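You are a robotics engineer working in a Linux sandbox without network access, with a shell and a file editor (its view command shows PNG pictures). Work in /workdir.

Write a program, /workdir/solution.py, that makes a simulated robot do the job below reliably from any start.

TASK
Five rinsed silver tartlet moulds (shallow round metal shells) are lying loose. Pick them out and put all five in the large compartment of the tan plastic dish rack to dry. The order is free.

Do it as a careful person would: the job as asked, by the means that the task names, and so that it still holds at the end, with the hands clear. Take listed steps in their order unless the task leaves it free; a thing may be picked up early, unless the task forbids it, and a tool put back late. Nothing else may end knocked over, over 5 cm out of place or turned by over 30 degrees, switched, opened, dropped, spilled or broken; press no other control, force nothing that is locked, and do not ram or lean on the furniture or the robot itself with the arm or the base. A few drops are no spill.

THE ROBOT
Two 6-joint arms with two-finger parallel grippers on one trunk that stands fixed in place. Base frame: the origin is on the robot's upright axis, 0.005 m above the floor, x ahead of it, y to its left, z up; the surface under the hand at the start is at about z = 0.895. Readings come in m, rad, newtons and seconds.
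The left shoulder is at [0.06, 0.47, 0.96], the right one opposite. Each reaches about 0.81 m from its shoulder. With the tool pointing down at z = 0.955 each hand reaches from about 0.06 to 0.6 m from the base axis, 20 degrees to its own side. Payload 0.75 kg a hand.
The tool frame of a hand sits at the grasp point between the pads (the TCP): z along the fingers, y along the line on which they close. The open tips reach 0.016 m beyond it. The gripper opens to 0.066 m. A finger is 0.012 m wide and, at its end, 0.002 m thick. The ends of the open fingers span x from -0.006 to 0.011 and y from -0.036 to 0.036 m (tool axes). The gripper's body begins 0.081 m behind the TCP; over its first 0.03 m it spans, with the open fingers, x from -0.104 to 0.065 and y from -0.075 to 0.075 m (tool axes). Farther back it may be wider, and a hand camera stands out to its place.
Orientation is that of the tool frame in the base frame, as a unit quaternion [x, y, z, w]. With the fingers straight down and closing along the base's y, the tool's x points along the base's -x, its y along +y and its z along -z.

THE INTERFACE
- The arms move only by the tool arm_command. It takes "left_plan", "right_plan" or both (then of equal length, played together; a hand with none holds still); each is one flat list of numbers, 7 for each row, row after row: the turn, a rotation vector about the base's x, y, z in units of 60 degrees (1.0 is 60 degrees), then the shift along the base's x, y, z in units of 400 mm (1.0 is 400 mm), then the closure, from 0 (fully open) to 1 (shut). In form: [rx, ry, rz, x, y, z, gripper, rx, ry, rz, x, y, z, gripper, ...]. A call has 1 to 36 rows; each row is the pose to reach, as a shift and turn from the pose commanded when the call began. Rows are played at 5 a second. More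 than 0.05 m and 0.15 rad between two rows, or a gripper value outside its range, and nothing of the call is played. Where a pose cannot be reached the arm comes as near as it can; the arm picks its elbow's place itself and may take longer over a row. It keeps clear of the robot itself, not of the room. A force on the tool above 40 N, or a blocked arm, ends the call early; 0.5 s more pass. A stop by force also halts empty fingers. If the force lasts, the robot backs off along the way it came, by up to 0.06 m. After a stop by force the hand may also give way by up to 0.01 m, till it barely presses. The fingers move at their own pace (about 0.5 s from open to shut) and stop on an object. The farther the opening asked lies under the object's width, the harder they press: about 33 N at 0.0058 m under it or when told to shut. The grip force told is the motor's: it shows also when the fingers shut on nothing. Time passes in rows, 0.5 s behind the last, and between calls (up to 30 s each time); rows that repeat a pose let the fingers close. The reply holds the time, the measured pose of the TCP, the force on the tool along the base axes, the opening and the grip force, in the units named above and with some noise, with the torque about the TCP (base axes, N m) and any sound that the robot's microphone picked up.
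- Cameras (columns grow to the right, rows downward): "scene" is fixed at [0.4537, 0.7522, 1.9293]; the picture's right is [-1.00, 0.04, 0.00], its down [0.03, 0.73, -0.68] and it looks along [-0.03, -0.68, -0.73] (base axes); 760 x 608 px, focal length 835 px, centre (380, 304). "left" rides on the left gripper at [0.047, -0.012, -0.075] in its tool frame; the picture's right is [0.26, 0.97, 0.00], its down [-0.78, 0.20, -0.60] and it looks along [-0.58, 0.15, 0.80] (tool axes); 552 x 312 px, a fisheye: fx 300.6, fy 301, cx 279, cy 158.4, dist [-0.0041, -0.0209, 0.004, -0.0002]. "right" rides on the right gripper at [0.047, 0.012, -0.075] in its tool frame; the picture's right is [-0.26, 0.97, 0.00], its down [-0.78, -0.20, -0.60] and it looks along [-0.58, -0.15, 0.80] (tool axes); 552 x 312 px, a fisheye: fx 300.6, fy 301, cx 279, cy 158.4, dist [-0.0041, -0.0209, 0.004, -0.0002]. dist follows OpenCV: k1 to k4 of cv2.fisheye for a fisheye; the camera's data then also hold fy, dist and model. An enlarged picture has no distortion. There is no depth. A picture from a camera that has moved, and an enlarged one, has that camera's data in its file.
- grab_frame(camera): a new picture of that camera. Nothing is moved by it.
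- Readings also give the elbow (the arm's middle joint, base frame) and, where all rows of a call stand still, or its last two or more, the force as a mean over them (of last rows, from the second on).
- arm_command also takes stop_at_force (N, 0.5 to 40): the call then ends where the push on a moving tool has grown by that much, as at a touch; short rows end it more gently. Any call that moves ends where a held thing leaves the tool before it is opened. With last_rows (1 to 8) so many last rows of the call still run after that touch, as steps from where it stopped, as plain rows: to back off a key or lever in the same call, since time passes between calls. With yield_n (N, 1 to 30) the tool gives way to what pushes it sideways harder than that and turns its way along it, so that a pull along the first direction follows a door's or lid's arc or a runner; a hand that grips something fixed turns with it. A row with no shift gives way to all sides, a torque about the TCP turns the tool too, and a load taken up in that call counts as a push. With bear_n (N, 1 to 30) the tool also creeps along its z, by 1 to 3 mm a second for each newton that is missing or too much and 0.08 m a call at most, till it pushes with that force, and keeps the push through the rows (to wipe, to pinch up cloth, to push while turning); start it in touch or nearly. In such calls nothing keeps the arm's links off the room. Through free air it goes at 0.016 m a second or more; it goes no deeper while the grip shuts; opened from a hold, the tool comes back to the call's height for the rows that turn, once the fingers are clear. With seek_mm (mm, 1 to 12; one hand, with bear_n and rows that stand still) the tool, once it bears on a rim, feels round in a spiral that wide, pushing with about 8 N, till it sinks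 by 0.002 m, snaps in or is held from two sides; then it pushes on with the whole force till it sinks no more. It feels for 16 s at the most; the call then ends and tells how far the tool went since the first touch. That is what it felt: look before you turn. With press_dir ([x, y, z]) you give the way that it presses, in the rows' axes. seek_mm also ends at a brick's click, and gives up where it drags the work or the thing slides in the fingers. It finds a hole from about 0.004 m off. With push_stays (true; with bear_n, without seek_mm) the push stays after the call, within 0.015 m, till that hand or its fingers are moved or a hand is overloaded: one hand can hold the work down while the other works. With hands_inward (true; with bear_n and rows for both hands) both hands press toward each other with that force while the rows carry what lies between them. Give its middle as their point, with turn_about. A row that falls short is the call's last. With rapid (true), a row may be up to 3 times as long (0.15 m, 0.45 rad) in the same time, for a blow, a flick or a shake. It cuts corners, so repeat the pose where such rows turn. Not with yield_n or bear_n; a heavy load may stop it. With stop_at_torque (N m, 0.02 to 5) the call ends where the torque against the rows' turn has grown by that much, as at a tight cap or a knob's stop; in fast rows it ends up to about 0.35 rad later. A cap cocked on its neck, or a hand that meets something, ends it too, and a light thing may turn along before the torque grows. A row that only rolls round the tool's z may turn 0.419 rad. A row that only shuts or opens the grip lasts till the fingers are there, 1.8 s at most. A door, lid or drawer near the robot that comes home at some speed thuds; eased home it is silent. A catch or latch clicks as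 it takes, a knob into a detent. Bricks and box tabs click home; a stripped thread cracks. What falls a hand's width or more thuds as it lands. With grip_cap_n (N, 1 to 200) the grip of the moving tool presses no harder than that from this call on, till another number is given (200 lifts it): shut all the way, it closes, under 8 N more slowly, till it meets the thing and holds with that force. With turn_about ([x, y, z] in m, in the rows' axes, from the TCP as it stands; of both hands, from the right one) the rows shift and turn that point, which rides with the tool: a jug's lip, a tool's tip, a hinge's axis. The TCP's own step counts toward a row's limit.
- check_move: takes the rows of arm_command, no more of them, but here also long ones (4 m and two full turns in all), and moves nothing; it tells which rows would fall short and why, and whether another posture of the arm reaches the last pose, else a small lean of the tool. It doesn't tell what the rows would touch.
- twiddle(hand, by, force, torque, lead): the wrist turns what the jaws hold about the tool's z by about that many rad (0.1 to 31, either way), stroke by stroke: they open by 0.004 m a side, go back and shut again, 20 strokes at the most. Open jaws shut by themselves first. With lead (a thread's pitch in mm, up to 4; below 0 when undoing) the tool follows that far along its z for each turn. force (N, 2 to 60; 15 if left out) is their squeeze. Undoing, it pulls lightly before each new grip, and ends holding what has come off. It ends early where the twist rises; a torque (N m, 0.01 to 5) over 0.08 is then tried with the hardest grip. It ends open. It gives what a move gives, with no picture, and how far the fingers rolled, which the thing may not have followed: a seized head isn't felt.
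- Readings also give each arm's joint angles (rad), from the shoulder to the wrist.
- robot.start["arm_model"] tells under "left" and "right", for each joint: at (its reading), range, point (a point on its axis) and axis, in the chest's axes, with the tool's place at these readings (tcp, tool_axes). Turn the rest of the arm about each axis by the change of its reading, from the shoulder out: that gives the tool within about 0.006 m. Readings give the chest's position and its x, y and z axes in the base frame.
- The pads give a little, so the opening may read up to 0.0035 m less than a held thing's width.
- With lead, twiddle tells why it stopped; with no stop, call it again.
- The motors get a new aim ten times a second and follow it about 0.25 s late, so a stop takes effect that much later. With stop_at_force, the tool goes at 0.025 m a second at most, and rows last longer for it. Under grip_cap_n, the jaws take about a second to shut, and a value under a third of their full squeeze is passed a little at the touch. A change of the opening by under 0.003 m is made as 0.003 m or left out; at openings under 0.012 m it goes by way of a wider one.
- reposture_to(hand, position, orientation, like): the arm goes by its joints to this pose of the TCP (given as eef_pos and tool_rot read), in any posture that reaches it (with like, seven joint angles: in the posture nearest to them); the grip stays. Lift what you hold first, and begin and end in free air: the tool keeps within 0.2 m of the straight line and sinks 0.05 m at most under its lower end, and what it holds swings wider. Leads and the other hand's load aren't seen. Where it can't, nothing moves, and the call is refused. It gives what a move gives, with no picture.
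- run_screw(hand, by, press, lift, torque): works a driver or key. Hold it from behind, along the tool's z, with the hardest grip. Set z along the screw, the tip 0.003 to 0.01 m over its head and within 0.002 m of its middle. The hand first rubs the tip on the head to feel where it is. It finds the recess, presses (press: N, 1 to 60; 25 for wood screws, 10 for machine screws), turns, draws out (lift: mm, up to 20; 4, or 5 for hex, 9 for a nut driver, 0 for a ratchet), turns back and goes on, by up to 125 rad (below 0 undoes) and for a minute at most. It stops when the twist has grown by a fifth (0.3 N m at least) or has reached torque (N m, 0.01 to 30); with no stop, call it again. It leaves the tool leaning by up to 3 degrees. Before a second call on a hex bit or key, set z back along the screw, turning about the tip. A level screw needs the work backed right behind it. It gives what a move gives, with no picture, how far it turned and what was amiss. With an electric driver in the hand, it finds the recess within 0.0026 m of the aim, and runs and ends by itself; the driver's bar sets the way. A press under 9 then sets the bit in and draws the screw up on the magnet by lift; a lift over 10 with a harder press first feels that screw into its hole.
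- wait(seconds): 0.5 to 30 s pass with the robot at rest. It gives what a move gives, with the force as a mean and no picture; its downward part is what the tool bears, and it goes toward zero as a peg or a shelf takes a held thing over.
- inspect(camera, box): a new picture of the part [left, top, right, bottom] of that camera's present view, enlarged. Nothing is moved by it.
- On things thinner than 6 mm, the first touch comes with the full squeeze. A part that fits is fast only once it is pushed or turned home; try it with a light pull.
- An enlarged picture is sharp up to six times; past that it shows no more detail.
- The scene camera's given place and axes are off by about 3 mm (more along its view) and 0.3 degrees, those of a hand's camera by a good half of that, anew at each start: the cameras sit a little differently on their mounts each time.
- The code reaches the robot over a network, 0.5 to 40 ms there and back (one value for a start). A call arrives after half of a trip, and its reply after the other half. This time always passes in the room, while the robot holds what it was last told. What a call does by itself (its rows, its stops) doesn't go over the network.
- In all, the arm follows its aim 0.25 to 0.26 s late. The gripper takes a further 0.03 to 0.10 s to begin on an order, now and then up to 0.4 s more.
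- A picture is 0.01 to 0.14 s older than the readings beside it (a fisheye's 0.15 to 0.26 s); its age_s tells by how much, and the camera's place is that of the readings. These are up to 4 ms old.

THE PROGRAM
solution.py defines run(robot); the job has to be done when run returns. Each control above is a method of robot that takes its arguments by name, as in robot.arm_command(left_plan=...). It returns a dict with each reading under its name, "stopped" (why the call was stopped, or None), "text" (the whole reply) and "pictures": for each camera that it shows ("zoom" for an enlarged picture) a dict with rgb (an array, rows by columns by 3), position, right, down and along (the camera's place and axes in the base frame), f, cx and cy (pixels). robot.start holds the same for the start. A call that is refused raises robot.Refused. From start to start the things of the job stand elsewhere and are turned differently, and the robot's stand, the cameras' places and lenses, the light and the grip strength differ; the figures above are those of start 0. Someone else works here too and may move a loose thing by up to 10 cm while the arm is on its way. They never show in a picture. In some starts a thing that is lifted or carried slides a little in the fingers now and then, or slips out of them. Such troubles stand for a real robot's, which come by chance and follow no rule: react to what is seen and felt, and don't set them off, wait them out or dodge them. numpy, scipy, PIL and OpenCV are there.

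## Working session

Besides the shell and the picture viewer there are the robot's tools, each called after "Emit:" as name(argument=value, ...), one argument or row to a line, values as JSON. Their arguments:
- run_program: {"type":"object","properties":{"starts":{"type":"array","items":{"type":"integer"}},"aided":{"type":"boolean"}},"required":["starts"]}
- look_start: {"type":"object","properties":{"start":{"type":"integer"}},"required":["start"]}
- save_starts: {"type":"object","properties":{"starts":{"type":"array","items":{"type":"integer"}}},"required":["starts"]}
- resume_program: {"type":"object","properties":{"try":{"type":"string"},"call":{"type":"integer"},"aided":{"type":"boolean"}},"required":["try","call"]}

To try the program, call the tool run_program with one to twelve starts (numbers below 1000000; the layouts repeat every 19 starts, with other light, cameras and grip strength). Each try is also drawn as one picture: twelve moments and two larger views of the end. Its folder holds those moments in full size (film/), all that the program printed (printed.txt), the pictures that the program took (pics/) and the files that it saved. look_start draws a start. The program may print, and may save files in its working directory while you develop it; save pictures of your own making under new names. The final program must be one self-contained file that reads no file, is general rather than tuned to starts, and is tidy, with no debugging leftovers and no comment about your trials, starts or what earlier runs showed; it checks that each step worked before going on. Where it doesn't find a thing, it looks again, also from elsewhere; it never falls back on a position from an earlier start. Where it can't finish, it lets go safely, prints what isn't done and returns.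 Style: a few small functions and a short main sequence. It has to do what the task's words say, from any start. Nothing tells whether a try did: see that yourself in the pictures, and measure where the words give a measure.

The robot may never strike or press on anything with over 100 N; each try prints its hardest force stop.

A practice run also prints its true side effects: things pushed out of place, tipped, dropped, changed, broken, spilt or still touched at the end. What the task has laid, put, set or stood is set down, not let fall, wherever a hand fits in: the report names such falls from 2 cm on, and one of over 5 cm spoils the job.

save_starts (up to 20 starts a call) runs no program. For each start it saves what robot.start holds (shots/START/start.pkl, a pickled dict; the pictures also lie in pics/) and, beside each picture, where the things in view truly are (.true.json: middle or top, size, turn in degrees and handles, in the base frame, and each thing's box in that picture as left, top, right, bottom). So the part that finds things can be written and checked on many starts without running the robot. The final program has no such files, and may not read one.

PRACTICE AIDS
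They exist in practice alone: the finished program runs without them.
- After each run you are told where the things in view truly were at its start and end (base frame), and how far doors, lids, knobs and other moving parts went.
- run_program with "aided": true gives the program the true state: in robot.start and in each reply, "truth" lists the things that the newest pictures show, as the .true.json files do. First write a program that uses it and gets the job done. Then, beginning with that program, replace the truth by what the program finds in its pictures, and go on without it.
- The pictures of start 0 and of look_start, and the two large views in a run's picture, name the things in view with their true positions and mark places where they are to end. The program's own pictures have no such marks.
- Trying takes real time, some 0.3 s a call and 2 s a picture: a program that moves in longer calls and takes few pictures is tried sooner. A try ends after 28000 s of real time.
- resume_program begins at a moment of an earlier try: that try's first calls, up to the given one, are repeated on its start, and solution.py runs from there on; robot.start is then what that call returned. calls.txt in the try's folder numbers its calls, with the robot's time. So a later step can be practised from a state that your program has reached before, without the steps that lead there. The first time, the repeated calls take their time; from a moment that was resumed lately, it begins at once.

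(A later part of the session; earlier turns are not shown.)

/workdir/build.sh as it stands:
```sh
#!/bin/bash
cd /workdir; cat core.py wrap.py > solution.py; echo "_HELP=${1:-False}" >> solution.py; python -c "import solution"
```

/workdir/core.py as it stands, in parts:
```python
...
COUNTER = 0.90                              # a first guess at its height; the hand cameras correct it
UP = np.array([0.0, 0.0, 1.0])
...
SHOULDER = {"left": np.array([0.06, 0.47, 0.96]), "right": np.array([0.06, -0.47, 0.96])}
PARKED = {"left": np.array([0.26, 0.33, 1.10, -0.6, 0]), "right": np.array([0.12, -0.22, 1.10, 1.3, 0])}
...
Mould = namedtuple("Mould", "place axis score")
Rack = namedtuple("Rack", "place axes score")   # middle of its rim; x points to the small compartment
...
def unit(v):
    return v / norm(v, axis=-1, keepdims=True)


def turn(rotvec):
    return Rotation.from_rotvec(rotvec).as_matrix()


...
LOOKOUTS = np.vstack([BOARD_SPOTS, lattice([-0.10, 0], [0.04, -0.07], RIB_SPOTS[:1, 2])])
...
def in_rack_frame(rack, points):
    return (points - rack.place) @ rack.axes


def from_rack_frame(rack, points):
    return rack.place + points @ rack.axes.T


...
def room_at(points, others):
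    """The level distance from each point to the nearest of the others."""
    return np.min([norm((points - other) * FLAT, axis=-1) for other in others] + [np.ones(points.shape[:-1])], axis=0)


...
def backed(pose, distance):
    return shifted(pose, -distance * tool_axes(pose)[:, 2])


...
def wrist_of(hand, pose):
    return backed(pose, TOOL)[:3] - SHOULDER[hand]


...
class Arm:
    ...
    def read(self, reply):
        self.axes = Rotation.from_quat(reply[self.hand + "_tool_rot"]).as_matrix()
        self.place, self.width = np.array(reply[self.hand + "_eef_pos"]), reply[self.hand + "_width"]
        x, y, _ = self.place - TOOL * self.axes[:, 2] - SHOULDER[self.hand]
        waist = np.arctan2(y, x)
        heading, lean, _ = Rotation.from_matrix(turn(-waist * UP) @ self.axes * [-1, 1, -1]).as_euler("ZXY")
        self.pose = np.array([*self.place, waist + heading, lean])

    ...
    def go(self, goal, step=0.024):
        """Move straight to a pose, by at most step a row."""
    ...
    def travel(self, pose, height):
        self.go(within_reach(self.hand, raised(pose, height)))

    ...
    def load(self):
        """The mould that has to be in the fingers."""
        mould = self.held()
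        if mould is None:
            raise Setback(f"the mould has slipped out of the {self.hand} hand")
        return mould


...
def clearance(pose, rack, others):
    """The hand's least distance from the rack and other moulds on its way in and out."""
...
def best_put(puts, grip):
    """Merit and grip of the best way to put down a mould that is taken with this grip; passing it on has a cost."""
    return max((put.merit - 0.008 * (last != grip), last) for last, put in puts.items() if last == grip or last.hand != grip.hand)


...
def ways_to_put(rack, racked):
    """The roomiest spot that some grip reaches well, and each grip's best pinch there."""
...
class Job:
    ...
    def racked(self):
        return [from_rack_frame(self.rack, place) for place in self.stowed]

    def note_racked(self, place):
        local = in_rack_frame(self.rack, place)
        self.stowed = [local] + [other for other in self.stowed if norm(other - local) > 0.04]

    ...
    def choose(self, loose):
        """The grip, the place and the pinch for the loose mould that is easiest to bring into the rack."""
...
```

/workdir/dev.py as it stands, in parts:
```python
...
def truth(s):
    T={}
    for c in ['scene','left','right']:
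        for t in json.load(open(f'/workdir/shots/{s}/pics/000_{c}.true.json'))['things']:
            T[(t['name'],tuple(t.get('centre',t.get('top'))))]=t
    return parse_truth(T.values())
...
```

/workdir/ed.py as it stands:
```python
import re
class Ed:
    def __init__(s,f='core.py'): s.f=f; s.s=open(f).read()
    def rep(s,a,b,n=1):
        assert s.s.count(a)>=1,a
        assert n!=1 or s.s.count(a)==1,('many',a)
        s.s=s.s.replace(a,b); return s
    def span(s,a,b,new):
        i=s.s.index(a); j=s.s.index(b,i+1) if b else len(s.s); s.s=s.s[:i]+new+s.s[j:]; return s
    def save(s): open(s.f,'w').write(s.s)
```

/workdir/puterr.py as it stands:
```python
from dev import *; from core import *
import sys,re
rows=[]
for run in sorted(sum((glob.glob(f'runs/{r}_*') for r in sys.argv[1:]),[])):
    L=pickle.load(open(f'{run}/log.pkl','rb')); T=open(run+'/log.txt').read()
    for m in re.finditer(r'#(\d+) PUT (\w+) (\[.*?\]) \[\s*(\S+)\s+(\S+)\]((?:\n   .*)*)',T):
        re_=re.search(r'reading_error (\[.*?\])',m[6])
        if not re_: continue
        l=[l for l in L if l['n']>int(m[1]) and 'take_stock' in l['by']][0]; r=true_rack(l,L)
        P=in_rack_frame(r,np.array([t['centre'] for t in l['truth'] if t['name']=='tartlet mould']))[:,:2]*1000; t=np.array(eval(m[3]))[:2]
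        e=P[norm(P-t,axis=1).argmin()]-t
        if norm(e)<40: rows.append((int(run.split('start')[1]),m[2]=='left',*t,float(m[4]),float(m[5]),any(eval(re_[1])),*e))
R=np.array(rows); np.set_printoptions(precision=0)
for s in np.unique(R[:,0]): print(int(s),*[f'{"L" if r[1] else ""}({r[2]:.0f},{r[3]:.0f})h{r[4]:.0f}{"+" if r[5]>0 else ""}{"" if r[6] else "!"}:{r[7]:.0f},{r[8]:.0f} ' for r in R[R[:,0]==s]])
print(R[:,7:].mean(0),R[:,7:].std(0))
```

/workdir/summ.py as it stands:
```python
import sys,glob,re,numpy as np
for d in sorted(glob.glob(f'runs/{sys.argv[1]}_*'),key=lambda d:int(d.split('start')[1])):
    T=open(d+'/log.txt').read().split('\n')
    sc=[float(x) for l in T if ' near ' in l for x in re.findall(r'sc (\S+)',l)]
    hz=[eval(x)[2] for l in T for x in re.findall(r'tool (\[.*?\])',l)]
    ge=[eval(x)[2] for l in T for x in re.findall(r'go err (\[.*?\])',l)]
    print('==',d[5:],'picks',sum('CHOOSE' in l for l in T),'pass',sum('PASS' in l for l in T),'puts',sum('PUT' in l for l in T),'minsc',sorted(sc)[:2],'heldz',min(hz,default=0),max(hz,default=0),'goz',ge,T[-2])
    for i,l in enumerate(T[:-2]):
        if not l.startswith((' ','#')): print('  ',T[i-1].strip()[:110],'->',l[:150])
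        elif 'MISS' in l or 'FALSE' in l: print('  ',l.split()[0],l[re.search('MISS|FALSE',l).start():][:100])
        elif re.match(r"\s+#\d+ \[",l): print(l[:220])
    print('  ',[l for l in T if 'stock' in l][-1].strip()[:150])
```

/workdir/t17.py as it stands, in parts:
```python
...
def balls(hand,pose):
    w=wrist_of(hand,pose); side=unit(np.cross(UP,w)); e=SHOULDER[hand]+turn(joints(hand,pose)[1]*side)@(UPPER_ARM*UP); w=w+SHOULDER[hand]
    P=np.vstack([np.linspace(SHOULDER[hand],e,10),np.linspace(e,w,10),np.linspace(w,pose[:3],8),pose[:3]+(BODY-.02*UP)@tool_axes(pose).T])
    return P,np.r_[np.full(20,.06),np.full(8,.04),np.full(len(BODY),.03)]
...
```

```bash
cd /workdir && cat > t18.py <<'E'
exec(open('t17.py').read().split("for hand,pose in")[0])
W=np.array([0.5,0.0,0.92])
print(np.array([from_rack_frame(c[2],LOOKOUTS).mean(0) for c in C]).mean(0))
for hand in SHOULDER:
    rows=[]
    for s,eye,rack in C:
        row=[s,eye.round(2).tolist()]
        for w in np.sign(SHOULDER[hand][1])*np.array([-1.3,0,.5]):
            pose=np.array([*SHOULDER[hand]+turn(w*UP)@[.26,0,.14],w,0]); P,R=balls(hand,pose)
            T=from_rack_frame(rack,np.vstack([LOOKOUTS,[[-.18,-.16,0],[-.18,.16,0]]])); d=unit(T-eye); q=P-eye
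            gap=(norm(q[None]-(d@q.T)[...,None]*d[:,None],axis=-1)-R).min()
            row+=[round(gap*1000),round(1000*norm(np.cross(backed(pose,.15)[:3]-eye,unit(W-eye))))]
        rows.append(row)
    print(hand)
    for r in sorted(rows,key=lambda r:r[2])[:8]: print(r)
    print()
    for r in sorted(rows,key=lambda r:r[3])[:8]: print(r)
E
python t18.py
```

```text
63 [-0.2124 -1.0783  1.515 ] [0.7302 0.9953 2.1708] [(3, [0.08, -0.64, 1.71]), (4, [0.1, -0.66, 1.72]), (20, [0.17, -0.83, 2.08]), (45, [-0.21, -0.92, 2.14]), (47, [0.09, -0.63, 1.68]), (66, [-0.0, 0.72, 1.92]), (123, [0.2, -0.62, 1.75]), (110, [0.19, 0.56, 1.65]), (118, [-0.14, 0.47, 1.55]), (117, [0.15, 0.82, 1.84])]
[ 0.5012 -0.0208  0.9387]
left
[118, [-0.14, 0.47, 1.55], -55, 42, 28, 273, 24, 361]
[66, [-0.0, 0.72, 1.92], 44, 194, -29, 191, 44, 290]
[110, [0.19, 0.56, 1.65], 51, 229, 2, 171, 85, 270]
[125, [0.24, 1.0, 2.02], 53, 302, 70, 150, 148, 240]
[117, [0.15, 0.82, 1.84], 54, 256, -24, 133, 61, 227]
[77, [0.24, 0.72, 1.62], 62, 274, -44, 96, -12, 182]
[42, [0.27, 0.67, 2.01], 70, 295, 103, 241, 195, 348]
[119, [0.22, 0.7, 2.02], 77, 280, 37, 231, 139, 337]

[118, [-0.14, 0.47, 1.55], -55, 42, 28, 273, 24, 361]
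[66, [-0.0, 0.72, 1.92], 44, 194, -29, 191, 44, 290]
[110, [0.19, 0.56, 1.65], 51, 229, 2, 171, 85, 270]
[117, [0.15, 0.82, 1.84], 54, 256, -24, 133, 61, 227]
[77, [0.24, 0.72, 1.62], 62, 274, -44, 96, -12, 182]
[41, [0.29, 0.59, 1.65], 86, 279, 18, 167, 120, 264]
[119, [0.22, 0.7, 2.02], 77, 280, 37, 231, 139, 337]
[120, [0.2, 0.79, 2.17], 130, 285, 200, 234, 283, 340]
right
[3, [0.08, -0.64, 1.71], 12, 196, -46, 165, 32, 259]
[111, [0.23, -0.71, 1.7], 16, 266, -56, 132, 34, 225]
[4, [0.1, -0.66, 1.72], 26, 208, -7, 158, 52, 253]
[47, [0.09, -0.63, 1.68], 30, 197, -42, 158, 39, 252]
[23, [0.21, -0.61, 1.74], 39, 248, -51, 182, 27, 282]
[42, [0.27, 0.67, 2.01], 56, 492, 102, 598, 181, 712]
[45, [-0.21, -0.92, 2.14], 67, 170, -53, 189, -49, 284]
[118, [-0.14, 0.47, 1.55], 67, 424, 208, 593, 268, 709]

[45, [-0.21, -0.92, 2.14], 67, 170, -53, 189, -49, 284]
[3, [0.08, -0.64, 1.71], 12, 196, -46, 165, 32, 259]
[47, [0.09, -0.63, 1.68], 30, 197, -42, 158, 39, 252]
[4, [0.1, -0.66, 1.72], 26, 208, -7, 158, 52, 253]
[123, [0.2, -0.62, 1.75], 91, 247, 20, 179, 115, 279]
[23, [0.21, -0.61, 1.74], 39, 248, -51, 182, 27, 282]
[9, [0.23, -0.67, 1.71], 84, 263, -13, 148, 88, 244]
[111, [0.23, -0.71, 1.7], 16, 266, -56, 132, 34, 225]
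```

```bash
cd /workdir && cp core.py core_019.py && python - <<'E'
from ed import Ed
e=Ed()
e.rep('''PARKED = {"left": np.array([0.26, 0.33, 1.10, -0.6, 0]), "right": np.array([0.12, -0.22, 1.10, 1.3, 0])}
''','')
e.rep("np.linspace(0.038, -0.100, 47)","np.linspace(0.038, -0.097, 46)")
e.rep('''class Arm:
    def __init__(self, robot, hand):
        self.robot, self.hand = robot, hand
''','''def parking(hand, eye):
    """An arm's folded pose: turned inward, unless it would hide the counter from the scene camera there."""
    inward, ahead = (np.array([*SHOULDER[hand] + turn(waist * UP) @ [0.26, 0, 0.14], waist, 0])
                     for waist in (-1.3 * np.sign(SHOULDER[hand][1]), 0))
    off_sight = norm(np.cross(backed(inward, 0.15)[:3] - eye, unit([0.5, 0, COUNTER] - eye)))
    return inward if off_sight > 0.13 else ahead


class Arm:
    def __init__(self, robot, hand):
        self.robot, self.hand = robot, hand
        self.parked = parking(hand, robot.start["pictures"]["scene"]["position"])
''')
e.rep('''        parked = PARKED[self.hand]
''','')
e.rep("norm(self.pose - parked) > 0.1","norm(self.pose - self.parked) > 0.1")
e.rep("self.travel(self.pose, parked[2] - 0.05)\n            self.go(parked)","self.travel(self.pose, self.parked[2] - 0.05)\n            self.go(self.parked)")
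e.save()
E
sed -i 's/PARKED\[\([a-z0-9.]*\)\]/job.arms[\1].parked/g' t4b.py && ./build.sh && python -c "
import pickle; s=pickle.load(open('shots/0/start.pkl','rb')); print(type(s['pictures']['scene']['position']))" && time python t4b.py
```

```text
<class 'numpy.ndarray'>
2 1 [ 0.1   0.01 -0.  ] 25 1.69 87
6 1 [ 0.1 -0.  -0. ] 27 1.69 73
9 1 [ 0.07  0.02 -0.  ] 25 1.69 77
15 1 [0.07 0.01 0.  ] 27 1.69 87
6 2 [0.09 0.   0.  ] 26 1.69 67
15 2 [0.08 0.   0.  ] 27 1.69 87
real	1m54.846s
user	3m39.852s
sys	0m0.104s
```

Emit:
run_program(
  starts=[118,117,110,77,66],
  aided=true,
)

```text
start 118: the program ran to its end; ended at 485 s after 249 calls; force stops 0; side effects: none; picture: runs/020_start118/film.png
truly, at the start (base frame, m): tartlet mould middle [0.336, 0.189, 0.907], turned -95.0 degrees; dish rack top [0.447, -0.08, 0.899], turned -92.0 degrees; tartlet mould middle [0.381, 0.269, 0.907], turned -92.0 degrees; tartlet mould middle [0.428, 0.172, 0.907], turned -91.0 degrees; tartlet mould middle [0.485, 0.262, 0.907], turned -92.0 degrees; tartlet mould middle [0.606, 0.156, 0.907], turned -9.0 degrees; microwave door middle [0.485, -0.422, 1.036], turned to 0.0 degrees (shut 0.0, open 100.0); microwave power dial middle [0.449, -0.646, 1.09], turned to 180.0 degrees (shut 0.0, open 180.0); microwave timer dial middle [0.449, -0.646, 0.991], turned to 0.0 degrees (shut 0.0, open 300.0); chopping board middle [0.605, -0.477, 1.174], turned -90.0 degrees; cheese board middle [0.605, -0.477, 1.189], turned -95.0 degrees; microwave turntable middle [0.635, -0.436, 0.941], turned to 0.0 degrees (shut 0.0, open 90.0); tap spout middle [0.686, 0.458, 0.985], turned to 0.0 degrees (shut -20.0, open 75.0); cutlery kitchen drawer middle [0.452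, -0.612, 0.765], slid to 0.0 (shut 0.0, open 0.384)
truly, at the end (base frame, m): tartlet mould middle [0.363, -0.17, 0.947], turned 98.0 degrees; dish rack top [0.447, -0.08, 0.899], turned -92.0 degrees; tartlet mould middle [0.508, -0.04, 0.947], turned -156.0 degrees; tartlet mould middle [0.369, -0.032, 0.947], turned -62.0 degrees; tartlet mould middle [0.5, -0.183, 0.947], turned 118.0 degrees; tartlet mould middle [0.442, -0.102, 0.947], turned -116.0 degrees; tap spout middle [0.686, 0.458, 0.985], turned to 0.0 degrees (shut -20.0, open 75.0); microwave door middle [0.485, -0.422, 1.036], turned to 0.0 degrees (shut 0.0, open 100.0); dishwasher start button middle [0.251, -0.15, 0.714], slid to -0.0 (shut 0.0, open 0.003); dish rack middle [0.487, -0.082, 0.934], turned -92.0 degrees; quick wash button middle [0.253, -0.09, 0.714], slid to -0.0 (shut 0.0, open 0.003); hot wash button middle [0.254, -0.055, 0.714], slid to -0.0 (shut 0.0, open 0.003)
truly, parts that move: microwave door turns from 0 (shut) to 100 (open) degrees: 0 at the start, 0 to 0 on the way, 0 at the end; microwave power dial turns from 0 (shut) to 180 (open) degrees: 180 at the start, 180 to 180 on the way, 180 at the end; microwave timer dial turns from 0 (shut) to 300 (open) degrees: 0 at the start, 0 to 0 on the way, 0 at the end; microwave turntable turns from 0 (shut) to 90 (open) degrees: 0 at the start, 0 to 0 on the way, 0 at the end; tap spout turns from -20 (shut) to 75 (open) degrees: 0 at the start, 0 to 0 on the way, 0 at the end; cutlery kitchen drawer slides from 0 (shut) to 384 (open) mm: 0 at the start, 0 to 0 on the way, 0 at the end; dishwasher start button slides from 0 (shut) to 3 (open) mm: -0 at the start, -0 to -0 on the way, -0 at the end; quick wash button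 slides from 0 (shut) to 3 (open) mm: -0 at the start, -0 to -0 on the way, -0 at the end

start 117: the program ran to its end; ended at 428 s after 231 calls; force stops 0; side effects: none; picture: runs/020_start117/film.png
truly, at the start (base frame, m): tartlet mould middle [0.345, 0.061, 0.906], turned -86.0 degrees; dish rack top [0.501, -0.144, 0.899], turned -84.0 degrees; tartlet mould middle [0.378, 0.146, 0.906], turned -84.0 degrees; tartlet mould middle [0.438, 0.058, 0.906], turned -83.0 degrees; tartlet mould middle [0.597, 0.197, 0.906], turned -75.0 degrees; tartlet mould middle [0.542, 0.072, 0.906], turned -84.0 degrees; microwave door middle [0.581, -0.521, 1.035], turned to 0.0 degrees (shut 0.0, open 100.0); microwave power dial middle [0.579, -0.748, 1.09], turned to 180.0 degrees (shut 0.0, open 180.0); chopping board middle [0.708, -0.559, 1.174], turned -82.0 degrees; cheese board middle [0.708, -0.559, 1.188], turned -87.0 degrees; microwave timer dial middle [0.579, -0.748, 0.991], turned to 0.0 degrees (shut 0.0, open 300.0)
truly, at the end (base frame, m): tartlet mould middle [0.552, -0.104, 0.946], turned -80.0 degrees; dish rack top [0.501, -0.147, 0.899], turned -83.0 degrees; tartlet mould middle [0.433, -0.257, 0.946], turned 113.0 degrees; tartlet mould middle [0.574, -0.242, 0.946], turned 165.0 degrees; tartlet mould middle [0.419, -0.117, 0.946], turned -39.0 degrees; tartlet mould middle [0.499, -0.191, 0.946], turned -159.0 degrees; dishwasher start button middle [0.311, -0.286, 0.714], slid to -0.0 (shut 0.0, open 0.003)
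truly, parts that move: microwave door turns from 0 (shut) to 100 (open) degrees: 0 at the start, 0 to 0 on the way, 0 at the end; microwave power dial turns from 0 (shut) to 180 (open) degrees: 180 at the start, 180 to 180 on the way, 180 at the end; microwave timer dial turns from 0 (shut) to 300 (open) degrees: 0 at the start, 0 to 0 on the way, 0 at the end; eco button slides from 0 (shut) to 3 (open) mm: -0 at the start, -0 to -0 on the way, -0 at the end; dishwasher power button slides from 0 (shut) to 3 (open) mm: -0 at the start, -0 to -0 on the way, -0 at the end; tap spout turns from -20 (shut) to 75 (open) degrees: 0 at the start, 0 to 0 on the way, 0 at the end; tap lever turns from 0 (shut) to 28 (open) degrees: -0 at the start, -0 to -0 on the way, -0 at the end; microwave turntable turns from 0 (shut) to 90 (open) degrees: 0 at the start, 0 to 0 on the way, 0 at the end

start 110: the program ran to its end; ended at 457 s after 249 calls; force stops 0; side effects: none; picture: runs/020_start110/film.png
truly, at the start (base frame, m): tartlet mould middle [0.334, 0.138, 0.906], turned -90.0 degrees; tartlet mould middle [0.372, 0.221, 0.906], turned -88.0 degrees; tartlet mould middle [0.427, 0.129, 0.906], turned -87.0 degrees; tartlet mould middle [0.477, 0.223, 0.906], turned -87.0 degrees; tartlet mould middle [0.609, 0.209, 0.906], turned -139.0 degrees; microwave door middle [0.531, -0.459, 1.034], turned to 0.0 degrees (shut 0.0, open 100.0); microwave power dial middle [0.513, -0.685, 1.089], turned to 180.0 degrees (shut 0.0, open 180.0); microwave timer dial middle [0.513, -0.685, 0.99], turned to 0.0 degrees (shut 0.0, open 300.0); chopping board middle [0.655, -0.505, 1.173], turned -85.0 degrees; cheese board middle [0.655, -0.505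, 1.188], turned -90.0 degrees; microwave turntable middle [0.681, -0.461, 0.939], turned to 0.0 degrees (shut 0.0, open 90.0)
truly, at the end (base frame, m): tartlet mould middle [0.535, -0.174, 0.946], turned 179.0 degrees; dish rack top [0.474, -0.078, 0.898], turned -87.0 degrees; tartlet mould middle [0.394, -0.049, 0.946], turned -107.0 degrees; tartlet mould middle [0.407, -0.181, 0.946], turned 94.0 degrees; tartlet mould middle [0.528, -0.038, 0.946], turned -158.0 degrees; tartlet mould middle [0.469, -0.108, 0.946], turned 115.0 degrees; dish rack middle [0.514, -0.076, 0.933], turned -87.0 degrees
truly, parts that move: microwave door turns from 0 (shut) to 100 (open) degrees: 0 at the start, 0 to 0 on the way, 0 at the end; microwave power dial turns from 0 (shut) to 180 (open) degrees: 180 at the start, 180 to 180 on the way, 180 at the end; microwave timer dial turns from 0 (shut) to 300 (open) degrees: 0 at the start, 0 to 0 on the way, 0 at the end; microwave turntable turns from 0 (shut) to 90 (open) degrees: 0 at the start, 0 to 0 on the way, 0 at the end; tap spout turns from -20 (shut) to 75 (open) degrees: 0 at the start, 0 to 0 on the way, 0 at the end; tap lever turns from 0 (shut) to 28 (open) degrees: -0 at the start, -0 to -0 on the way, -0 at the end

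start 77: the program ran to its end; ended at 331 s after 178 calls; force stops 0; side effects: none; picture: runs/020_start77/film.png
truly, at the start (base frame, m): tartlet mould middle [0.328, 0.223, 0.924], turned -91.0 degrees; dish rack top [0.466, 0.005, 0.916], turned -89.0 degrees; tartlet mould middle [0.368, 0.305, 0.924], turned -89.0 degrees; tartlet mould middle [0.421, 0.212, 0.924], turned -88.0 degrees; tartlet mould middle [0.473, 0.305, 0.924], turned -89.0 degrees; tartlet mould middle [0.622, 0.317, 0.924], turned -158.0 degrees; microwave power dial middle [0.491, -0.603, 1.107], turned to 180.0 degrees (shut 0.0, open 180.0); microwave door middle [0.513, -0.378, 1.052], turned to 0.0 degrees (shut 0.0, open 100.0); microwave timer dial middle [0.491, -0.603, 1.008], turned to 0.0 degrees (shut 0.0, open 300.0); chopping board middle [0.637, -0.426, 1.191], turned -87.0 degrees; cheese board middle [0.637, -0.426, 1.206], turned -92.0 degrees; microwave turntable middle [0.664, -0.382, 0.957], turned to 0.0 degrees (shut 0.0, open 90.0); cutlery kitchen drawer middle [0.492, -0.569, 0.781], slid to 0.0 (shut 0.0, open 0.384)
truly, at the end (base frame, m): tartlet mould middle [0.388, -0.107, 0.964], turned -144.0 degrees; dish rack top [0.466, -0.005, 0.916], turned -89.0 degrees; tartlet mould middle [0.526, 0.034, 0.964], turned -78.0 degrees; tartlet mould middle [0.385, 0.035, 0.964], turned -148.0 degrees; tartlet mould middle [0.53, -0.117, 0.973], turned 125.0 degrees; tartlet mould middle [0.456, -0.044, 0.964], turned 157.0 degrees; microwave door middle [0.513, -0.378, 1.052], turned to 0.0 degrees (shut 0.0, open 100.0)
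truly, parts that move: microwave power dial turns from 0 (shut) to 180 (open) degrees: 180 at the start, 180 to 180 on the way, 180 at the end; microwave door turns from 0 (shut) to 100 (open) degrees: 0 at the start, 0 to 0 on the way, 0 at the end; microwave timer dial turns from 0 (shut) to 300 (open) degrees: 0 at the start, 0 to 0 on the way, 0 at the end; microwave turntable turns from 0 (shut) to 90 (open) degrees: 0 at the start, 0 to 0 on the way, 0 at the end; cutlery kitchen drawer slides from 0 (shut) to 384 (open) mm: 0 at the start, 0 to 0 on the way, 0 at the end; tap spout turns from -20 (shut) to 75 (open) degrees: 0 at the start, 0 to 0 on the way, 0 at the end; tap lever turns from 0 (shut) to 28 (open) degrees: -0 at the start, -0 to -0 on the way, -0 at the end

start 66: the program ran to its end; ended at 400 s after 219 calls; force stops 0; side effects: none; picture: runs/020_start66/film.png
truly, at the start (base frame, m): tartlet mould middle [0.367, 0.167, 0.913], turned -88.0 degrees; dish rack top [0.517, -0.043, 0.905], turned -85.0 degrees; tartlet mould middle [0.403, 0.251, 0.913], turned -85.0 degrees; tartlet mould middle [0.461, 0.161, 0.913], turned -85.0 degrees; tartlet mould middle [0.508, 0.257, 0.913], turned -85.0 degrees; tartlet mould middle [0.648, 0.229, 0.913], turned 149.0 degrees; microwave door middle [0.587, -0.422, 1.042], turned to 0.0 degrees (shut 0.0, open 100.0); microwave power dial middle [0.578, -0.648, 1.096], turned to 180.0 degrees (shut 0.0, open 180.0); microwave timer dial middle [0.578, -0.648, 0.997], turned to 0.0 degrees (shut 0.0, open 300.0); chopping board middle [0.712, -0.463, 1.181], turned -83.0 degrees; cheese board middle [0.712, -0.463, 1.195], turned -88.0 degrees; dish rack middle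 [0.557, -0.04, 0.94], turned -85.0 degrees
truly, at the end (base frame, m): tartlet mould middle [0.575, -0.135, 0.953], turned 172.0 degrees; dish rack top [0.507, -0.038, 0.905], turned -87.0 degrees; tartlet mould middle [0.425, 0.051, 0.934], turned -100.0 degrees; tartlet mould middle [0.434, -0.126, 0.953], turned -129.0 degrees; tartlet mould middle [0.565, 0.006, 0.953], turned -165.0 degrees; tartlet mould middle [0.472, -0.032, 0.953], turned 105.0 degrees; dishwasher power button middle [0.302, 0.08, 0.72], slid to -0.0 (shut 0.0, open 0.003)
truly, parts that move: microwave door turns from 0 (shut) to 100 (open) degrees: 0 at the start, 0 to 0 on the way, 0 at the end; microwave power dial turns from 0 (shut) to 180 (open) degrees: 180 at the start, 180 to 180 on the way, 180 at the end; microwave timer dial turns from 0 (shut) to 300 (open) degrees: 0 at the start, 0 to 0 on the way, 0 at the end; dishwasher power button slides from 0 (shut) to 3 (open) mm: -0 at the start, -0 to -0 on the way, -0 at the end; dishwasher start button slides from 0 (shut) to 3 (open) mm: -0 at the start, -0 to -0 on the way, -0 at the end; quick wash button slides from 0 (shut) to 3 (open) mm: -0 at the start, -0 to -0 on the way, -0 at the end; tap spout turns from -20 (shut) to 75 (open) degrees: 0 at the start, 0 to 0 on the way, 0 at the end; tap lever turns from 0 (shut) to 28 (open) degrees: -0 at the start, -0 to -0 on the way, -0 at the end
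```

```bash
cd /workdir && python summ.py 020; python puterr.py 020; cat runs/020_start66/log.txt | cut -c1-200
```

```text
== 020_start66 picks 5 pass 3 puts 5 minsc [0.58, 0.59] heldz 15 23 goz [5, 0, 14, 6, 5] maxF 31
   #219 stock loose [] stowed [[-122, 107], [16, 43], [16, -94], [-122, -79], [-79, 12]]
== 020_start77 picks 5 pass 1 puts 5 minsc [0.4, 0.61] heldz 16 23 goz [4, 11] maxF 32
   #178 stock loose [] stowed [[-125, -102], [-54, -39], [-125, 42], [18, 38], [9, -90]]
== 020_start110 picks 5 pass 5 puts 5 minsc [0.54, 0.55] heldz 10 20 goz [-5] maxF 30
   #249 stock loose [] stowed [[15, -97], [-114, -97], [-47, -30], [15, 38], [-120, 33]]
== 020_start117 picks 5 pass 4 puts 5 minsc [0.61, 0.63] heldz 13 21 goz [] maxF 31
   #231 stock loose [] stowed [[-121, -99], [23, -102], [-48, -40], [-120, 43], [15, 40]]
== 020_start118 picks 5 pass 5 puts 5 minsc [0.56, 0.61] heldz 11 21 goz [] maxF 32
   #249 stock loose [] stowed [[11, -98], [-124, 46], [-49, -20], [13, 44], [-123, -90]]
66 (-118,38)h191:-1,8  (17,-97)h83:4,-4  (17,38)h133:4,2  L(-118,-79)h-177+!:-1,-5  L(-79,8)h-140+!:4,-0 
77 L(17,38)h-103+:4,-3  L(-118,-97)h-180+!:6,-2  L(-118,38)h-183+!:5,-9  (17,-97)h79:5,-16  L(-61,-37)h-143+!:10,-2 
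110 (-118,38)h182:-0,-5  (17,-97)h72:-3,-2  (17,38)h133:-1,-2  (-118,-97)h10!:6,-2  (-49,-28)h92:2,-2 
117 (17,38)h128:-2,-1  (-118,-97)h1!:-3,-4  (17,-97)h54:4,-6  (-118,38)h44+:0,2  (-49,-34)h93:2,-9 
118 (17,38)h134:1,2  (-118,-97)h-5:-2,4  (17,-97)h54:-0,-4  (-118,38)h35+:-0,3  (-55,-25)h85!:11,3 
[ 2. -2.] [4. 5.]
   #7 rack [561, -35, 978] 0.87 err [4, 4, -1]
   #8 rack [561, -35, 978] 0.99 err [4, 5, -1]
   #8 stock loose [(512, 261, 0.73), (465, 165, 0.71), (408, 255, 0.71), (369, 172, 0.7), (653, 232, 0.64)] stowed []
#8 CHOOSE left [408, 255, 924] [-122.   31.]
   #12 near [400, 254, 927] sc 0.66 tilt 5 err [-3, 2, 2] ttilt 0
   #15 near [401, 257, 925] sc 0.72 tilt 5 err [-2, 5, 0] ttilt 0
   #16 go err [-2, 2, 5] 0.008
   #22 held [402, 259, 1035] sc 0.66 tilt 4 err [-7, 5, 3] ttilt 4 tool [0, 34, 21] w 0.0039
   #23 rack [554, -33, 979] 0.97 err [-3, 6, 0]
#23 PASS left Grip(hand='right', side=-1)
   #26 held [422, -12, 1026] sc 0.67 tilt 3 err [0, 6, 10] ttilt 6 tool [-1, 34, 23] w 0.0039
   #30 near [420, -25, 1012] sc 0.63 tilt 3 err [-2, -7, -4] ttilt 7
   #33 near [419, -23, 1011] sc 0.63 tilt 4 err [-4, -5, -5] ttilt 7
   #41 held [417, -26, 1010] sc 0.72 tilt 3 err [-5, -8, -1] ttilt 6 tool [1, -32, 18] w 0.0017
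   #42 rack [554, -33, 979] 0.82 err [-2, 6, 0]
#42 PUT right [-118, 38, -14] [191. -31.]
   #46 rack [554, -33, 979] 0.86 err [-2, 6, 0]
   #48 held [435, -9, 1018] sc 0.74 tilt 6 err [-1, -8, -4] ttilt 6 tool [2, -33, 19] w 0.0017
   #48 reading_error [-1, -9, 6] [0.36 0.44 1.   0.66]
   #54 near [433, -13, 960] sc 0.82 tilt 1 err [-1, -9, -5] ttilt 0
   #58 TRUE changed [('tart', [434, -4, 953], 0)]
   #58 rack [554, -33, 979] 0.93 err [-3, 6, 0]
   #58 stock loose [(506, 263, 0.73), (459, 167, 0.71), (365, 172, 0.67), (647, 234, 0.65)] stowed [[-120, 46]]
#58 CHOOSE left [365, 172, 925] [-134.   31.]
   #62 near [366, 168, 928] sc 0.66 tilt 5 err [-2, 1, 3] ttilt 0
   #65 near [367, 171, 925] sc 0.66 tilt 5 err [0, 4, 0] ttilt 0
   #69 go err [5, -2, 0] 0.008
   #72 held [368, 187, 1039] sc 0.65 tilt 2 err [-6, 6, 4] ttilt 4 tool [6, 35, 15] w 0.0039
   #73 rack [555, -34, 979] 0.88 err [-2, 6, 0]
#73 PASS left Grip(hand='right', side=-1)
   #76 held [426, -6, 1032] sc 0.70 tilt 1 err [-1, 6, 9] ttilt 6 tool [4, 34, 17] w 0.0039
   #80 near [426, -19, 1019] sc 0.64 tilt 3 err [-1, -7, -3] ttilt 6
   #83 near [424, -18, 1019] sc 0.59 tilt 4 err [-3, -5, -4] ttilt 6
   #91 held [423, -20, 1017] sc 0.71 tilt 1 err [-4, -8, -2] ttilt 2 tool [2, -33, 19] w 0.0042
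   #92 rack [555, -34, 979] 0.80 err [-2, 6, 0]
#92 PUT right [17, -97, -14] [ 83. -37.]
   #96 rack [555, -34, 979] 0.84 err [-2, 6, 0]
   #98 held [575, -132, 1022] sc 0.61 tilt 5 err [-6, 2, 4] ttilt 4 tool [1, -33, 20] w 0.0042
   #98 reading_error [-2, -5, 3] [0.33 0.27 1.   0.62]
   #104 near [582, -136, 970] sc 0.75 tilt 3 err [-5, 2, 5] ttilt 0
   #108 TRUE changed [('tart', [587, -138, 953], 0)]
   #108 rack [555, -34, 979] 0.90 err [-2, 6, 0]
   #108 stock loose [(460, 166, 0.74), (507, 262, 0.74), (648, 233, 0.65)] stowed [[20, -97], [-120, 45]]
#108 CHOOSE left [507, 262, 925] [-115.   31.]
   #112 near [506, 262, 926] sc 0.72 tilt 5 err [-2, 4, 1] ttilt 0
   #115 near [508, 267, 926] sc 0.70 tilt 4 err [0, 9, 1] ttilt 0
   #122 held [504, 264, 1033] sc 0.63 tilt 3 err [-4, 6, 3] ttilt 2 tool [-5, 33, 20] w 0.0017
   #123 rack [556, -33, 979] 0.86 err [-1, 6, 0]
#123 PASS left Grip(hand='right', side=-1)
   #126 held [419, -11, 1030] sc 0.67 tilt 1 err [-1, 5, 11] ttilt 5 tool [-5, 33, 23] w 0.0017
   #130 near [419, -26, 1016] sc 0.60 tilt 2 err [-1, -9, -3] ttilt 5
   #133 near [417, -23, 1014] sc 0.64 tilt 4 err [-3, -5, -5] ttilt 5
   #141 held [412, -27, 1015] sc 0.75 tilt 3 err [-5, -9, -1] ttilt 3 tool [-3, -32, 16] w 0.0017
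   #142 rack [556, -33, 979] 0.77 err [-1, 6, 0]
#142 PUT right [17, 38, -14] [133. -43.]
   #146 rack [556, -33, 979] 0.78 err [-1, 6, 0]
   #148 held [565, 5, 1031] sc 0.73 tilt 12 err [-5, -2, -3] ttilt 13 tool [-3, -33, 19] w 0.0017
   #148 reading_error [-6, -5, 0] [0.46 0.36 1.   0.64]
   #154 near [567, 0, 962] sc 0.69 tilt 2 err [-7, -2, -3] ttilt 0
   #158 TRUE changed [('tart', [574, 2, 953], 0)]
   #158 rack [556, -33, 979] 0.86 err [-1, 6, 0]
   #158 stock loose [(460, 167, 0.73), (648, 234, 0.65)] stowed [[20, -97], [20, 40], [-120, 45]]
#158 CHOOSE left [460, 167, 925] [-127.   31.]
   #162 near [460, 167, 928] sc 0.67 tilt 5 err [-1, 5, 3] ttilt 0
   #165 near [459, 170, 929] sc 0.58 tilt 4 err [-2, 9, 4] ttilt 0
   #171 held [462, 196, 1034] sc 0.73 tilt 5 err [-4, 6, 4] ttilt 1 tool [4, 35, 21] w 0.0042
   #172 rack [555, -31, 979] 0.72 err [-2, 8, 0]
#172 PUT left [-118, -79, -14] [-177.   47.]
   #175 rack [555, -32, 979] 0.63 err [-2, 8, 0]
   #177 held [441, -107, 1030] sc 0.70 tilt 17 err [7, 10, 18] ttilt 11 tool [3, 34, 21] w 0.0042
   #177 reading_error [0, 0, 0] [0.22 0.29 1.   0.89]
   #179 go err [2, -1, 14] 0.008
   #182 go err [2, 1, 6] 0.008
   #184 near [448, -129, 983] sc 0.71 tilt 8 err [8, 1, 19] ttilt 0
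   #188 TRUE changed [('tart', [580, -139, 953], 0), ('dish', [512, -43, 905], None), ('tart', [430, 34, 937], 42), ('tart', [439, -132, 953], 0), ('tart', [569, 1, 953], 0)]
   #188 rack [550, -33, 979] 0.84 err [-2, 8, 0]
   #188 stock loose [(648, 236, 0.66)] stowed [[-127, 94], [16, 40], [-123, -81], [17, -97]]
#188 CHOOSE left [648, 236, 925] [-112.   31.]
   #192 near [650, 234, 925] sc 0.69 tilt 6 err [1, 4, 0] ttilt 0
   #195 near [649, 238, 925] sc 0.66 tilt 5 err [1, 8, 0] ttilt 0
   #196 go err [0, -1, 5] 0.008
   #202 held [647, 238, 1032] sc 0.65 tilt 3 err [-5, 10, 3] ttilt 6 tool [-1, 34, 19] w 0.0034
   #203 rack [550, -30, 979] 0.70 err [-1, 10, 0]
#203 PUT left [-79, 8, -14] [-140.   31.]
   #207 rack [551, -31, 979] 0.59 err [-1, 9, 0]
   #209 held [471, -25, 1023] sc 0.67 tilt 2 err [-2, 8, 6] ttilt 8 tool [-2, 33, 21] w 0.0028
   #209 reading_error [0, 0, 0] [0.12 0.13 1.   0.64]
   #215 near [472, -28, 969] sc 0.63 tilt 5 err [-1, 3, 4] ttilt 0
   #219 TRUE changed [('tart', [575, -135, 953], 0), ('dish', [507, -38, 905], None), ('tart', [425, 51, 934], 33), ('tart', [434, -126, 953], 0), ('tart', [565, 6, 953], 0), ('tart', [472, -32, 953],
   #219 rack [546, -26, 979] 0.78 err [-1, 10, 0]
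   #219 stock loose [] stowed [[-122, 107], [16, 43], [16, -94], [-122, -79], [-79, 12]]
maxF 31
```

View /workdir/runs/020_start66/film.png

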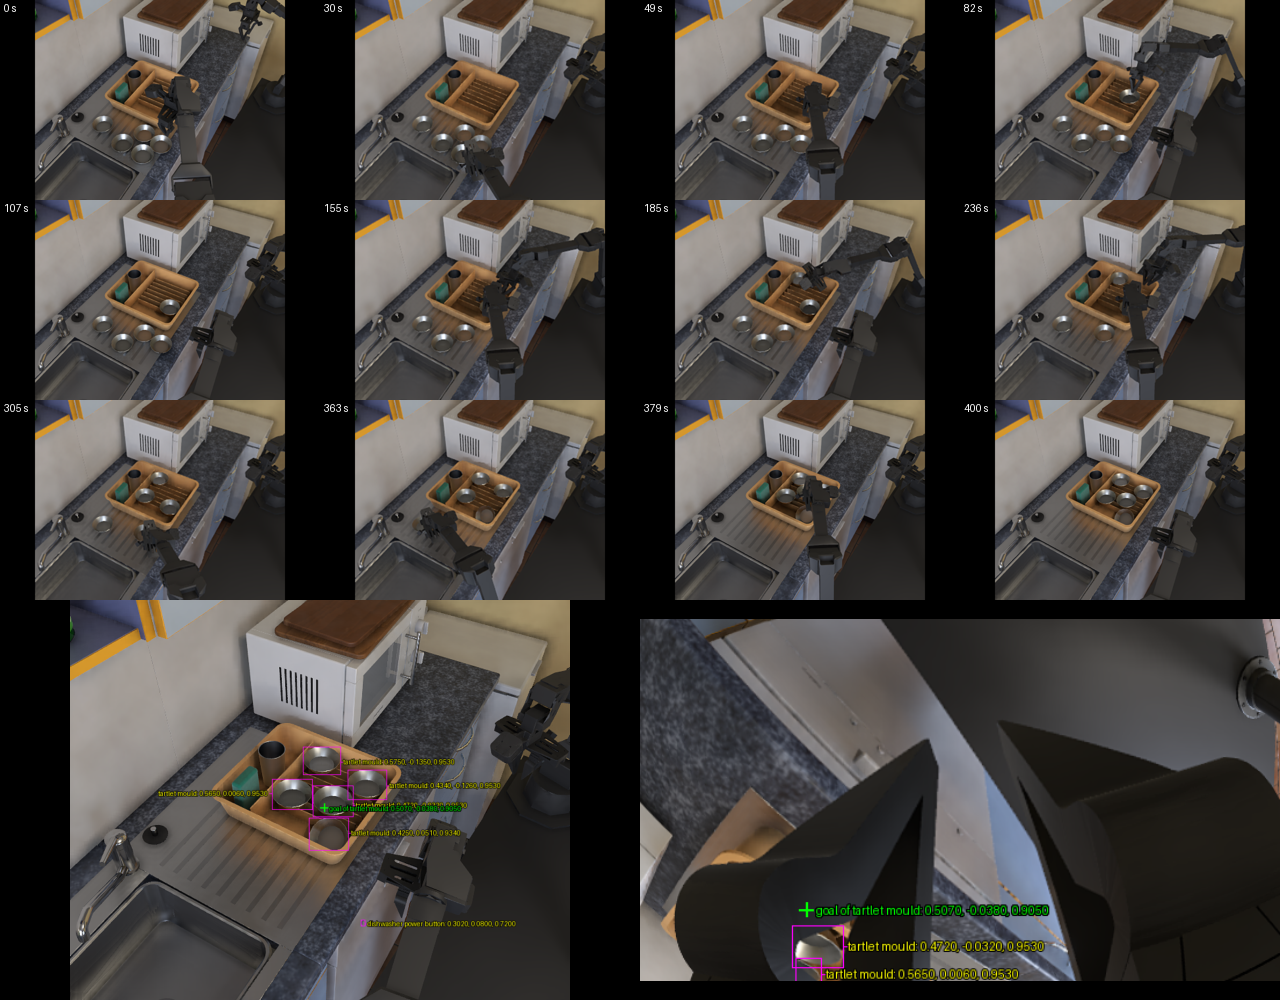

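```bash
cd /workdir && cat > t19.py <<'E'
from dev import *; import core; from core import *
from multiprocessing import Pool
import sys
class Fake:
    def __init__(s,n): s.start=pickle.load(open(f'shots/{n}/start.pkl','rb'))
def sim(s):
    M,rack=truth(s); job=Job(Fake(s)); job.rack=Rack(rack[:3],turn(rack[3]*UP),1); loose=[Mould(m,UP,1) for m in M]
    out=f'{s:3d} {(rack[:2]*1000).round().astype(int)} '
    try:
      while loose:
        g0,place,pose=job.choose(loose); loose=[m for m in loose if m.place is not place]
        pg=clearance(pose,job.rack,[m.place for m in loose])
        spot,puts=ways_to_put(job.rack,job.racked()); me,g=best_put(puts,g0); p=puts[g].pose
        l=(in_rack_frame(job.rack,spot)*1000).round().astype(int)
        out+=f" |{pg*1000:3.0f} {'>' if g!=g0 else ' '}{g.hand[0]}({l[0]},{l[1]}) l{abs(np.degrees(p[4])):.0f} g{clearance(p,job.rack,job.racked())*1000:.0f} s{norm(wrist_of(g.hand,p))*1000:.0f}"
        room=room_at(spot,job.racked()); job.note_racked(spot)
    except Setback as e: out+=str(e)
    return out+f' room {room*1000:.0f}'
if __name__=='__main__':
    import os
    S=[s for s in sorted(map(int,os.listdir('shots'))) if len(truth(s)[0])==5]
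    for r in Pool(2).map(sim,S): print(r)
E
time python t19.py
```

```text
  0 [ 563 -131]  | 20  r(17,38) l31 g40 s526 | 70 >r(-118,-97) l25 g23 s560 | 56 >r(17,-97) l31 g17 s546 | 23 >r(-118,38) l31 g9 s468 | 43 >r(-49,-31) l31 g2 s462 room 93
  1 [508 -94]  | 46 >r(17,38) l31 g45 s511 | 58 >r(-118,-97) l25 g26 s557 | 55  l(-118,38) l31 g5 s535 | 26 >r(17,-97) l31 g23 s545 | 72 >r(-49,-28) l31 g8 s466 room 93
  2 [ 557 -119]  | 46 >r(17,38) l31 g35 s525 | 58 >r(-118,-97) l25 g23 s550 | 56 >r(17,-97) l31 g15 s538 | 57 >r(-118,38) l25 g10 s489 | 36 >r(-49,-31) l31 g3 s465 room 93
  3 [ 541 -140]  | 21  r(17,38) l31 g37 s502 | 78 >r(-118,-97) l31 g27 s549 | 38 >r(-118,38) l37 g22 s554 | 77 >r(17,-97) l31 g24 s531 | 36 >r(-49,-28) l31 g5 s442 room 93
  4 [487 -81]  | 41 >r(17,38) l31 g44 s503 | 60 >r(-118,-97) l25 g30 s560 | 51 >r(17,-97) l31 g30 s551 | 38 >r(-118,38) l31 g18 s530 | 32 >r(-49,-31) l31 g5 s475 room 93
  5 [ 518 -127]  | 43 >r(17,38) l31 g44 s496 | 59 >r(-118,-97) l25 g22 s541 | 21 >r(-118,38) l31 g27 s541 | 66 >r(17,-97) l31 g20 s526 | 34 >r(-49,-28) l31 g6 s450 room 93
  6 [598 -94]  | 39 >r(17,38) l37 g37 s558 | 61 >r(-109,-97) l19 g1 s575 | 21 >r(-118,38) l31 g11 s531 | 55 >r(17,-97) l31 g0 s540 | 33 >r(-49,-25) l31 g8 s533 room 91
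  7 [ 553 -563]  | 29  r(17,-97) l31 g23 s429 | 34  r(-118,38) l31 g30 s467 | 20  r(17,38) l31 g26 s453 | 50  r(-118,-97) l31 g23 s508 | 32  r(-49,-31) l31 g7 s489 room 93
  8 [ 516 -120]  | 27  r(17,38) l31 g43 s499 | 78 >r(-118,-97) l25 g34 s546 | 75 >r(17,-97) l31 g29 s539 | 27 >r(-118,38) l31 g18 s536 | 57 >r(-49,-28) l31 g2 s454 room 93
  9 [557 -40]  | 44 >r(-118,38) l31 g27 s540 | 59 >r(17,-97) l31 g19 s546 | 54 >r(17,38) l37 g20 s556 | 22 >r(-112,-91) l19 g2 s575 | 30 >r(-49,-25) l31 g1 s514 room 91
 10 [ 612 -170]  | 28  r(17,38) l31 g33 s542 | 67 >r(-118,-97) l25 g12 s552 | 59 >r(-118,38) l31 g11 s514 | 33 >r(17,-97) l31 g18 s560 | 36 >r(-49,-28) l31 g6 s472 room 93
 11 [ 494 -365]  | 35  r(17,-97) l31 g32 s373 | 33  r(-118,38) l31 g29 s415 | 34  r(-118,-97) l31 g27 s467 | 31  r(17,38) l31 g29 s399 | 31  r(-52,-31) l31 g8 s310 room 93
 12 [ 563 -124]  | 22  r(-118,38) l25 g23 s496 | 78 >r(17,-97) l31 g30 s511 | 77 >r(-118,-97) l31 g9 s554 | 31 >r(17,38) l31 g29 s529 | 30 >r(-52,-28) l31 g8 s463 room 93
 13 [ 562 -171]  | 30  r(17,38) l31 g36 s504 | 68 >r(-118,-97) l31 g29 s552 | 58 >r(17,-97) l31 g25 s535 | 30 >r(-118,38) l31 g20 s554 | 48 >r(-49,-28) l31 g4 s445 room 93
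 14 [ 510 -101]  | 42 >r(17,38) l31 g44 s504 | 60 >r(-118,-97) l25 g30 s561 | 53 >r(17,-97) l31 g30 s552 | 29 >r(-118,38) l31 g17 s531 | 42 >r(-49,-31) l31 g5 s476 room 93
 15 [ 620 -171]  | 25  r(17,38) l37 g26 s533 | 69 >r(-118,-97) l31 g6 s563 | 57 >r(-118,38) l25 g10 s516 | 26 >r(17,-97) l31 g11 s545 | 63 >r(-49,-28) l31 g2 s481 room 93
 16 [ 538 -203]  | 29  r(-118,38) l31 g30 s505 | 68 >r(17,-97) l31 g29 s456 | 58 >r(-118,-97) l25 g26 s543 | 75 >r(17,38) l31 g28 s475 | 51 >r(-52,-31) l31 g7 s395 room 93
 17 [ 541 -199]  | 25  r(17,38) l31 g42 s473 | 76 >r(-118,-97) l31 g30 s532 | 23 >r(17,-97) l31 g29 s516 | 78 >r(-118,38) l31 g29 s534 | 27 >r(-49,-31) l31 g3 s428 room 93
 18 [544 -92]  | 46 >r(17,38) l31 g34 s533 | 57 >r(-118,-97) l25 g25 s559 | 56 >r(17,-97) l31 g16 s548 | 67  l(-118,38) l31 g4 s550 | 51 >r(-52,-28) l31 g4 s459 room 93
 20 [508 -94]  | 46 >r(17,38) l31 g45 s510 | 58 >r(-118,-97) l25 g26 s556 | 55  l(-118,38) l31 g5 s534 | 26 >r(17,-97) l31 g23 s544 | 72 >r(-49,-28) l31 g8 s465 room 93
 22 [ 541 -140]  | 22  r(17,38) l31 g37 s504 | 78 >r(-118,-97) l31 g27 s551 | 38 >r(-118,38) l37 g22 s556 | 77 >r(17,-97) l31 g24 s534 | 21 >r(-49,-28) l31 g5 s445 room 93
 23 [ 482 -231]  | 23  r(17,38) l31 g39 s416 | 22  r(-118,-97) l31 g30 s477 | 58 >r(17,-97) l31 g23 s444 | 62 >r(-118,38) l31 g29 s475 | 39 >r(-49,-31) l31 g4 s359 room 93
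 25 [ 514 -437]  | 20  r(17,38) l31 g30 s375 | 26  r(-118,-97) l31 g21 s399 | 24  r(17,-97) l31 g26 s404 | 31  r(-118,38) l31 g26 s455 | 17  r(-49,-28) l31 g4 s311 room 93
 26 [ 489 -707]  | 37  r(-118,-97) l31 g30 s423 | 45  r(17,38) l31 g28 s386 | 30  r(-118,38) l31 g30 s532 | 67  r(17,-97) l31 g25 s441 | 35  r(-52,-31) l31 g5 s378 room 93
 28 [ 574 -239]  | 28  r(-118,38) l31 g30 s524 | 26  r(17,-97) l31 g29 s472 | 61 >r(-118,-97) l25 g17 s548 | 41 >r(17,38) l31 g29 s493 | 63 >r(-52,-28) l31 g6 s413 room 93
 32 [ 562 -171]  | 20  r(17,38) l31 g36 s501 | 68 >r(-118,-97) l31 g29 s550 | 58 >r(17,-97) l31 g25 s532 | 30 >r(-118,38) l31 g20 s552 | 48 >r(-49,-28) l31 g4 s442 room 93
 33 [ 510 -101]  | 42 >r(17,38) l31 g44 s504 | 60 >r(-118,-97) l25 g30 s561 | 53 >r(17,-97) l31 g30 s552 | 29 >r(-118,38) l31 g17 s531 | 42 >r(-49,-31) l31 g5 s476 room 93
 37 [544 -92]  | 46 >r(17,38) l31 g34 s533 | 57 >r(-118,-97) l25 g25 s560 | 56 >r(17,-97) l31 g16 s548 | 67  l(-118,38) l31 g4 s550 | 51 >r(-52,-28) l31 g4 s460 room 93
 39 [508 -94]  | 46 >r(17,38) l31 g45 s508 | 58 >r(-118,-97) l25 g26 s554 | 55 >r(-118,38) l31 g23 s551 | 26 >r(17,-97) l31 g23 s542 | 72 >r(-49,-28) l31 g8 s463 room 93
 41 [ 541 -140]  | 22  r(17,38) l31 g37 s502 | 78 >r(-118,-97) l31 g27 s550 | 38 >r(-118,38) l37 g22 s555 | 77 >r(17,-97) l31 g24 s532 | 21 >r(-49,-28) l31 g5 s443 room 93
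 42 [ 482 -231]  | 23  r(17,38) l31 g39 s417 | 22  r(-118,-97) l31 g30 s478 | 58 >r(17,-97) l31 g23 s445 | 62 >r(-118,38) l31 g29 s476 | 39 >r(-49,-31) l31 g4 s360 room 93
 44 [598 -94]  | 39 >r(17,38) l37 g37 s558 | 61 >r(-109,-97) l19 g1 s575 | 21 >r(-118,38) l31 g11 s531 | 55 >r(17,-97) l31 g0 s540 | 33 >r(-49,-25) l31 g8 s533 room 91
 45 [ 498 -608]  | 36  r(17,38) l31 g30 s374 | 22  r(-118,-97) l31 g30 s404 | 25  r(-118,38) l31 g28 s493 | 54  r(17,-97) l31 g26 s414 | 21  r(-49,-28) l31 g4 s341 room 93
 47 [ 566 -140]  | 20  r(-118,38) l25 g22 s493 | 68 >r(17,-97) l31 g29 s512 | 59 >r(-118,-97) l31 g10 s554 | 31 >r(17,38) l31 g27 s528 | 45 >r(-52,-28) l31 g6 s463 room 93
 51 [ 562 -171]  | 20  r(17,38) l31 g36 s501 | 68 >r(-118,-97) l31 g29 s549 | 58 >r(17,-97) l31 g25 s532 | 30 >r(-118,38) l31 g20 s552 | 48 >r(-49,-28) l31 g4 s442 room 93
 58 [506   6]  | 41  l(17,38) l31 g30 s541 | 59  l(-118,-97) l31 g17 s564 | 51  l(-118,38) l31 g5 s476 | 28 >r(17,-97) l31 g9 s551 | 58  l(-49,-28) l31 g0 s523 room 93
 66 [557 -40]  | 44 >r(-118,38) l31 g27 s541 | 59 >r(17,-97) l31 g19 s547 | 54 >r(17,38) l37 g20 s556 | 22 >r(-106,-97) l19 g1 s560 | 30 >r(-49,-25) l31 g6 s514 room 91
 77 [506   6]  | 41  l(17,38) l31 g30 s541 | 59  l(-118,-97) l31 g17 s564 | 51  l(-118,38) l31 g5 s476 | 28 >r(17,-97) l31 g9 s551 | 58  l(-49,-28) l31 g0 s523 room 93
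 85 [557 -40]  | 44 >r(-118,38) l31 g27 s539 | 59 >r(17,-97) l31 g19 s545 | 54 >r(-118,-97) l19 g1 s566 | 21 >r(17,38) l37 g18 s554 | 29 >r(-52,-28) l31 g4 s525 room 93
real	1m4.294s
user	2m2.516s
sys	0m0.154s
```

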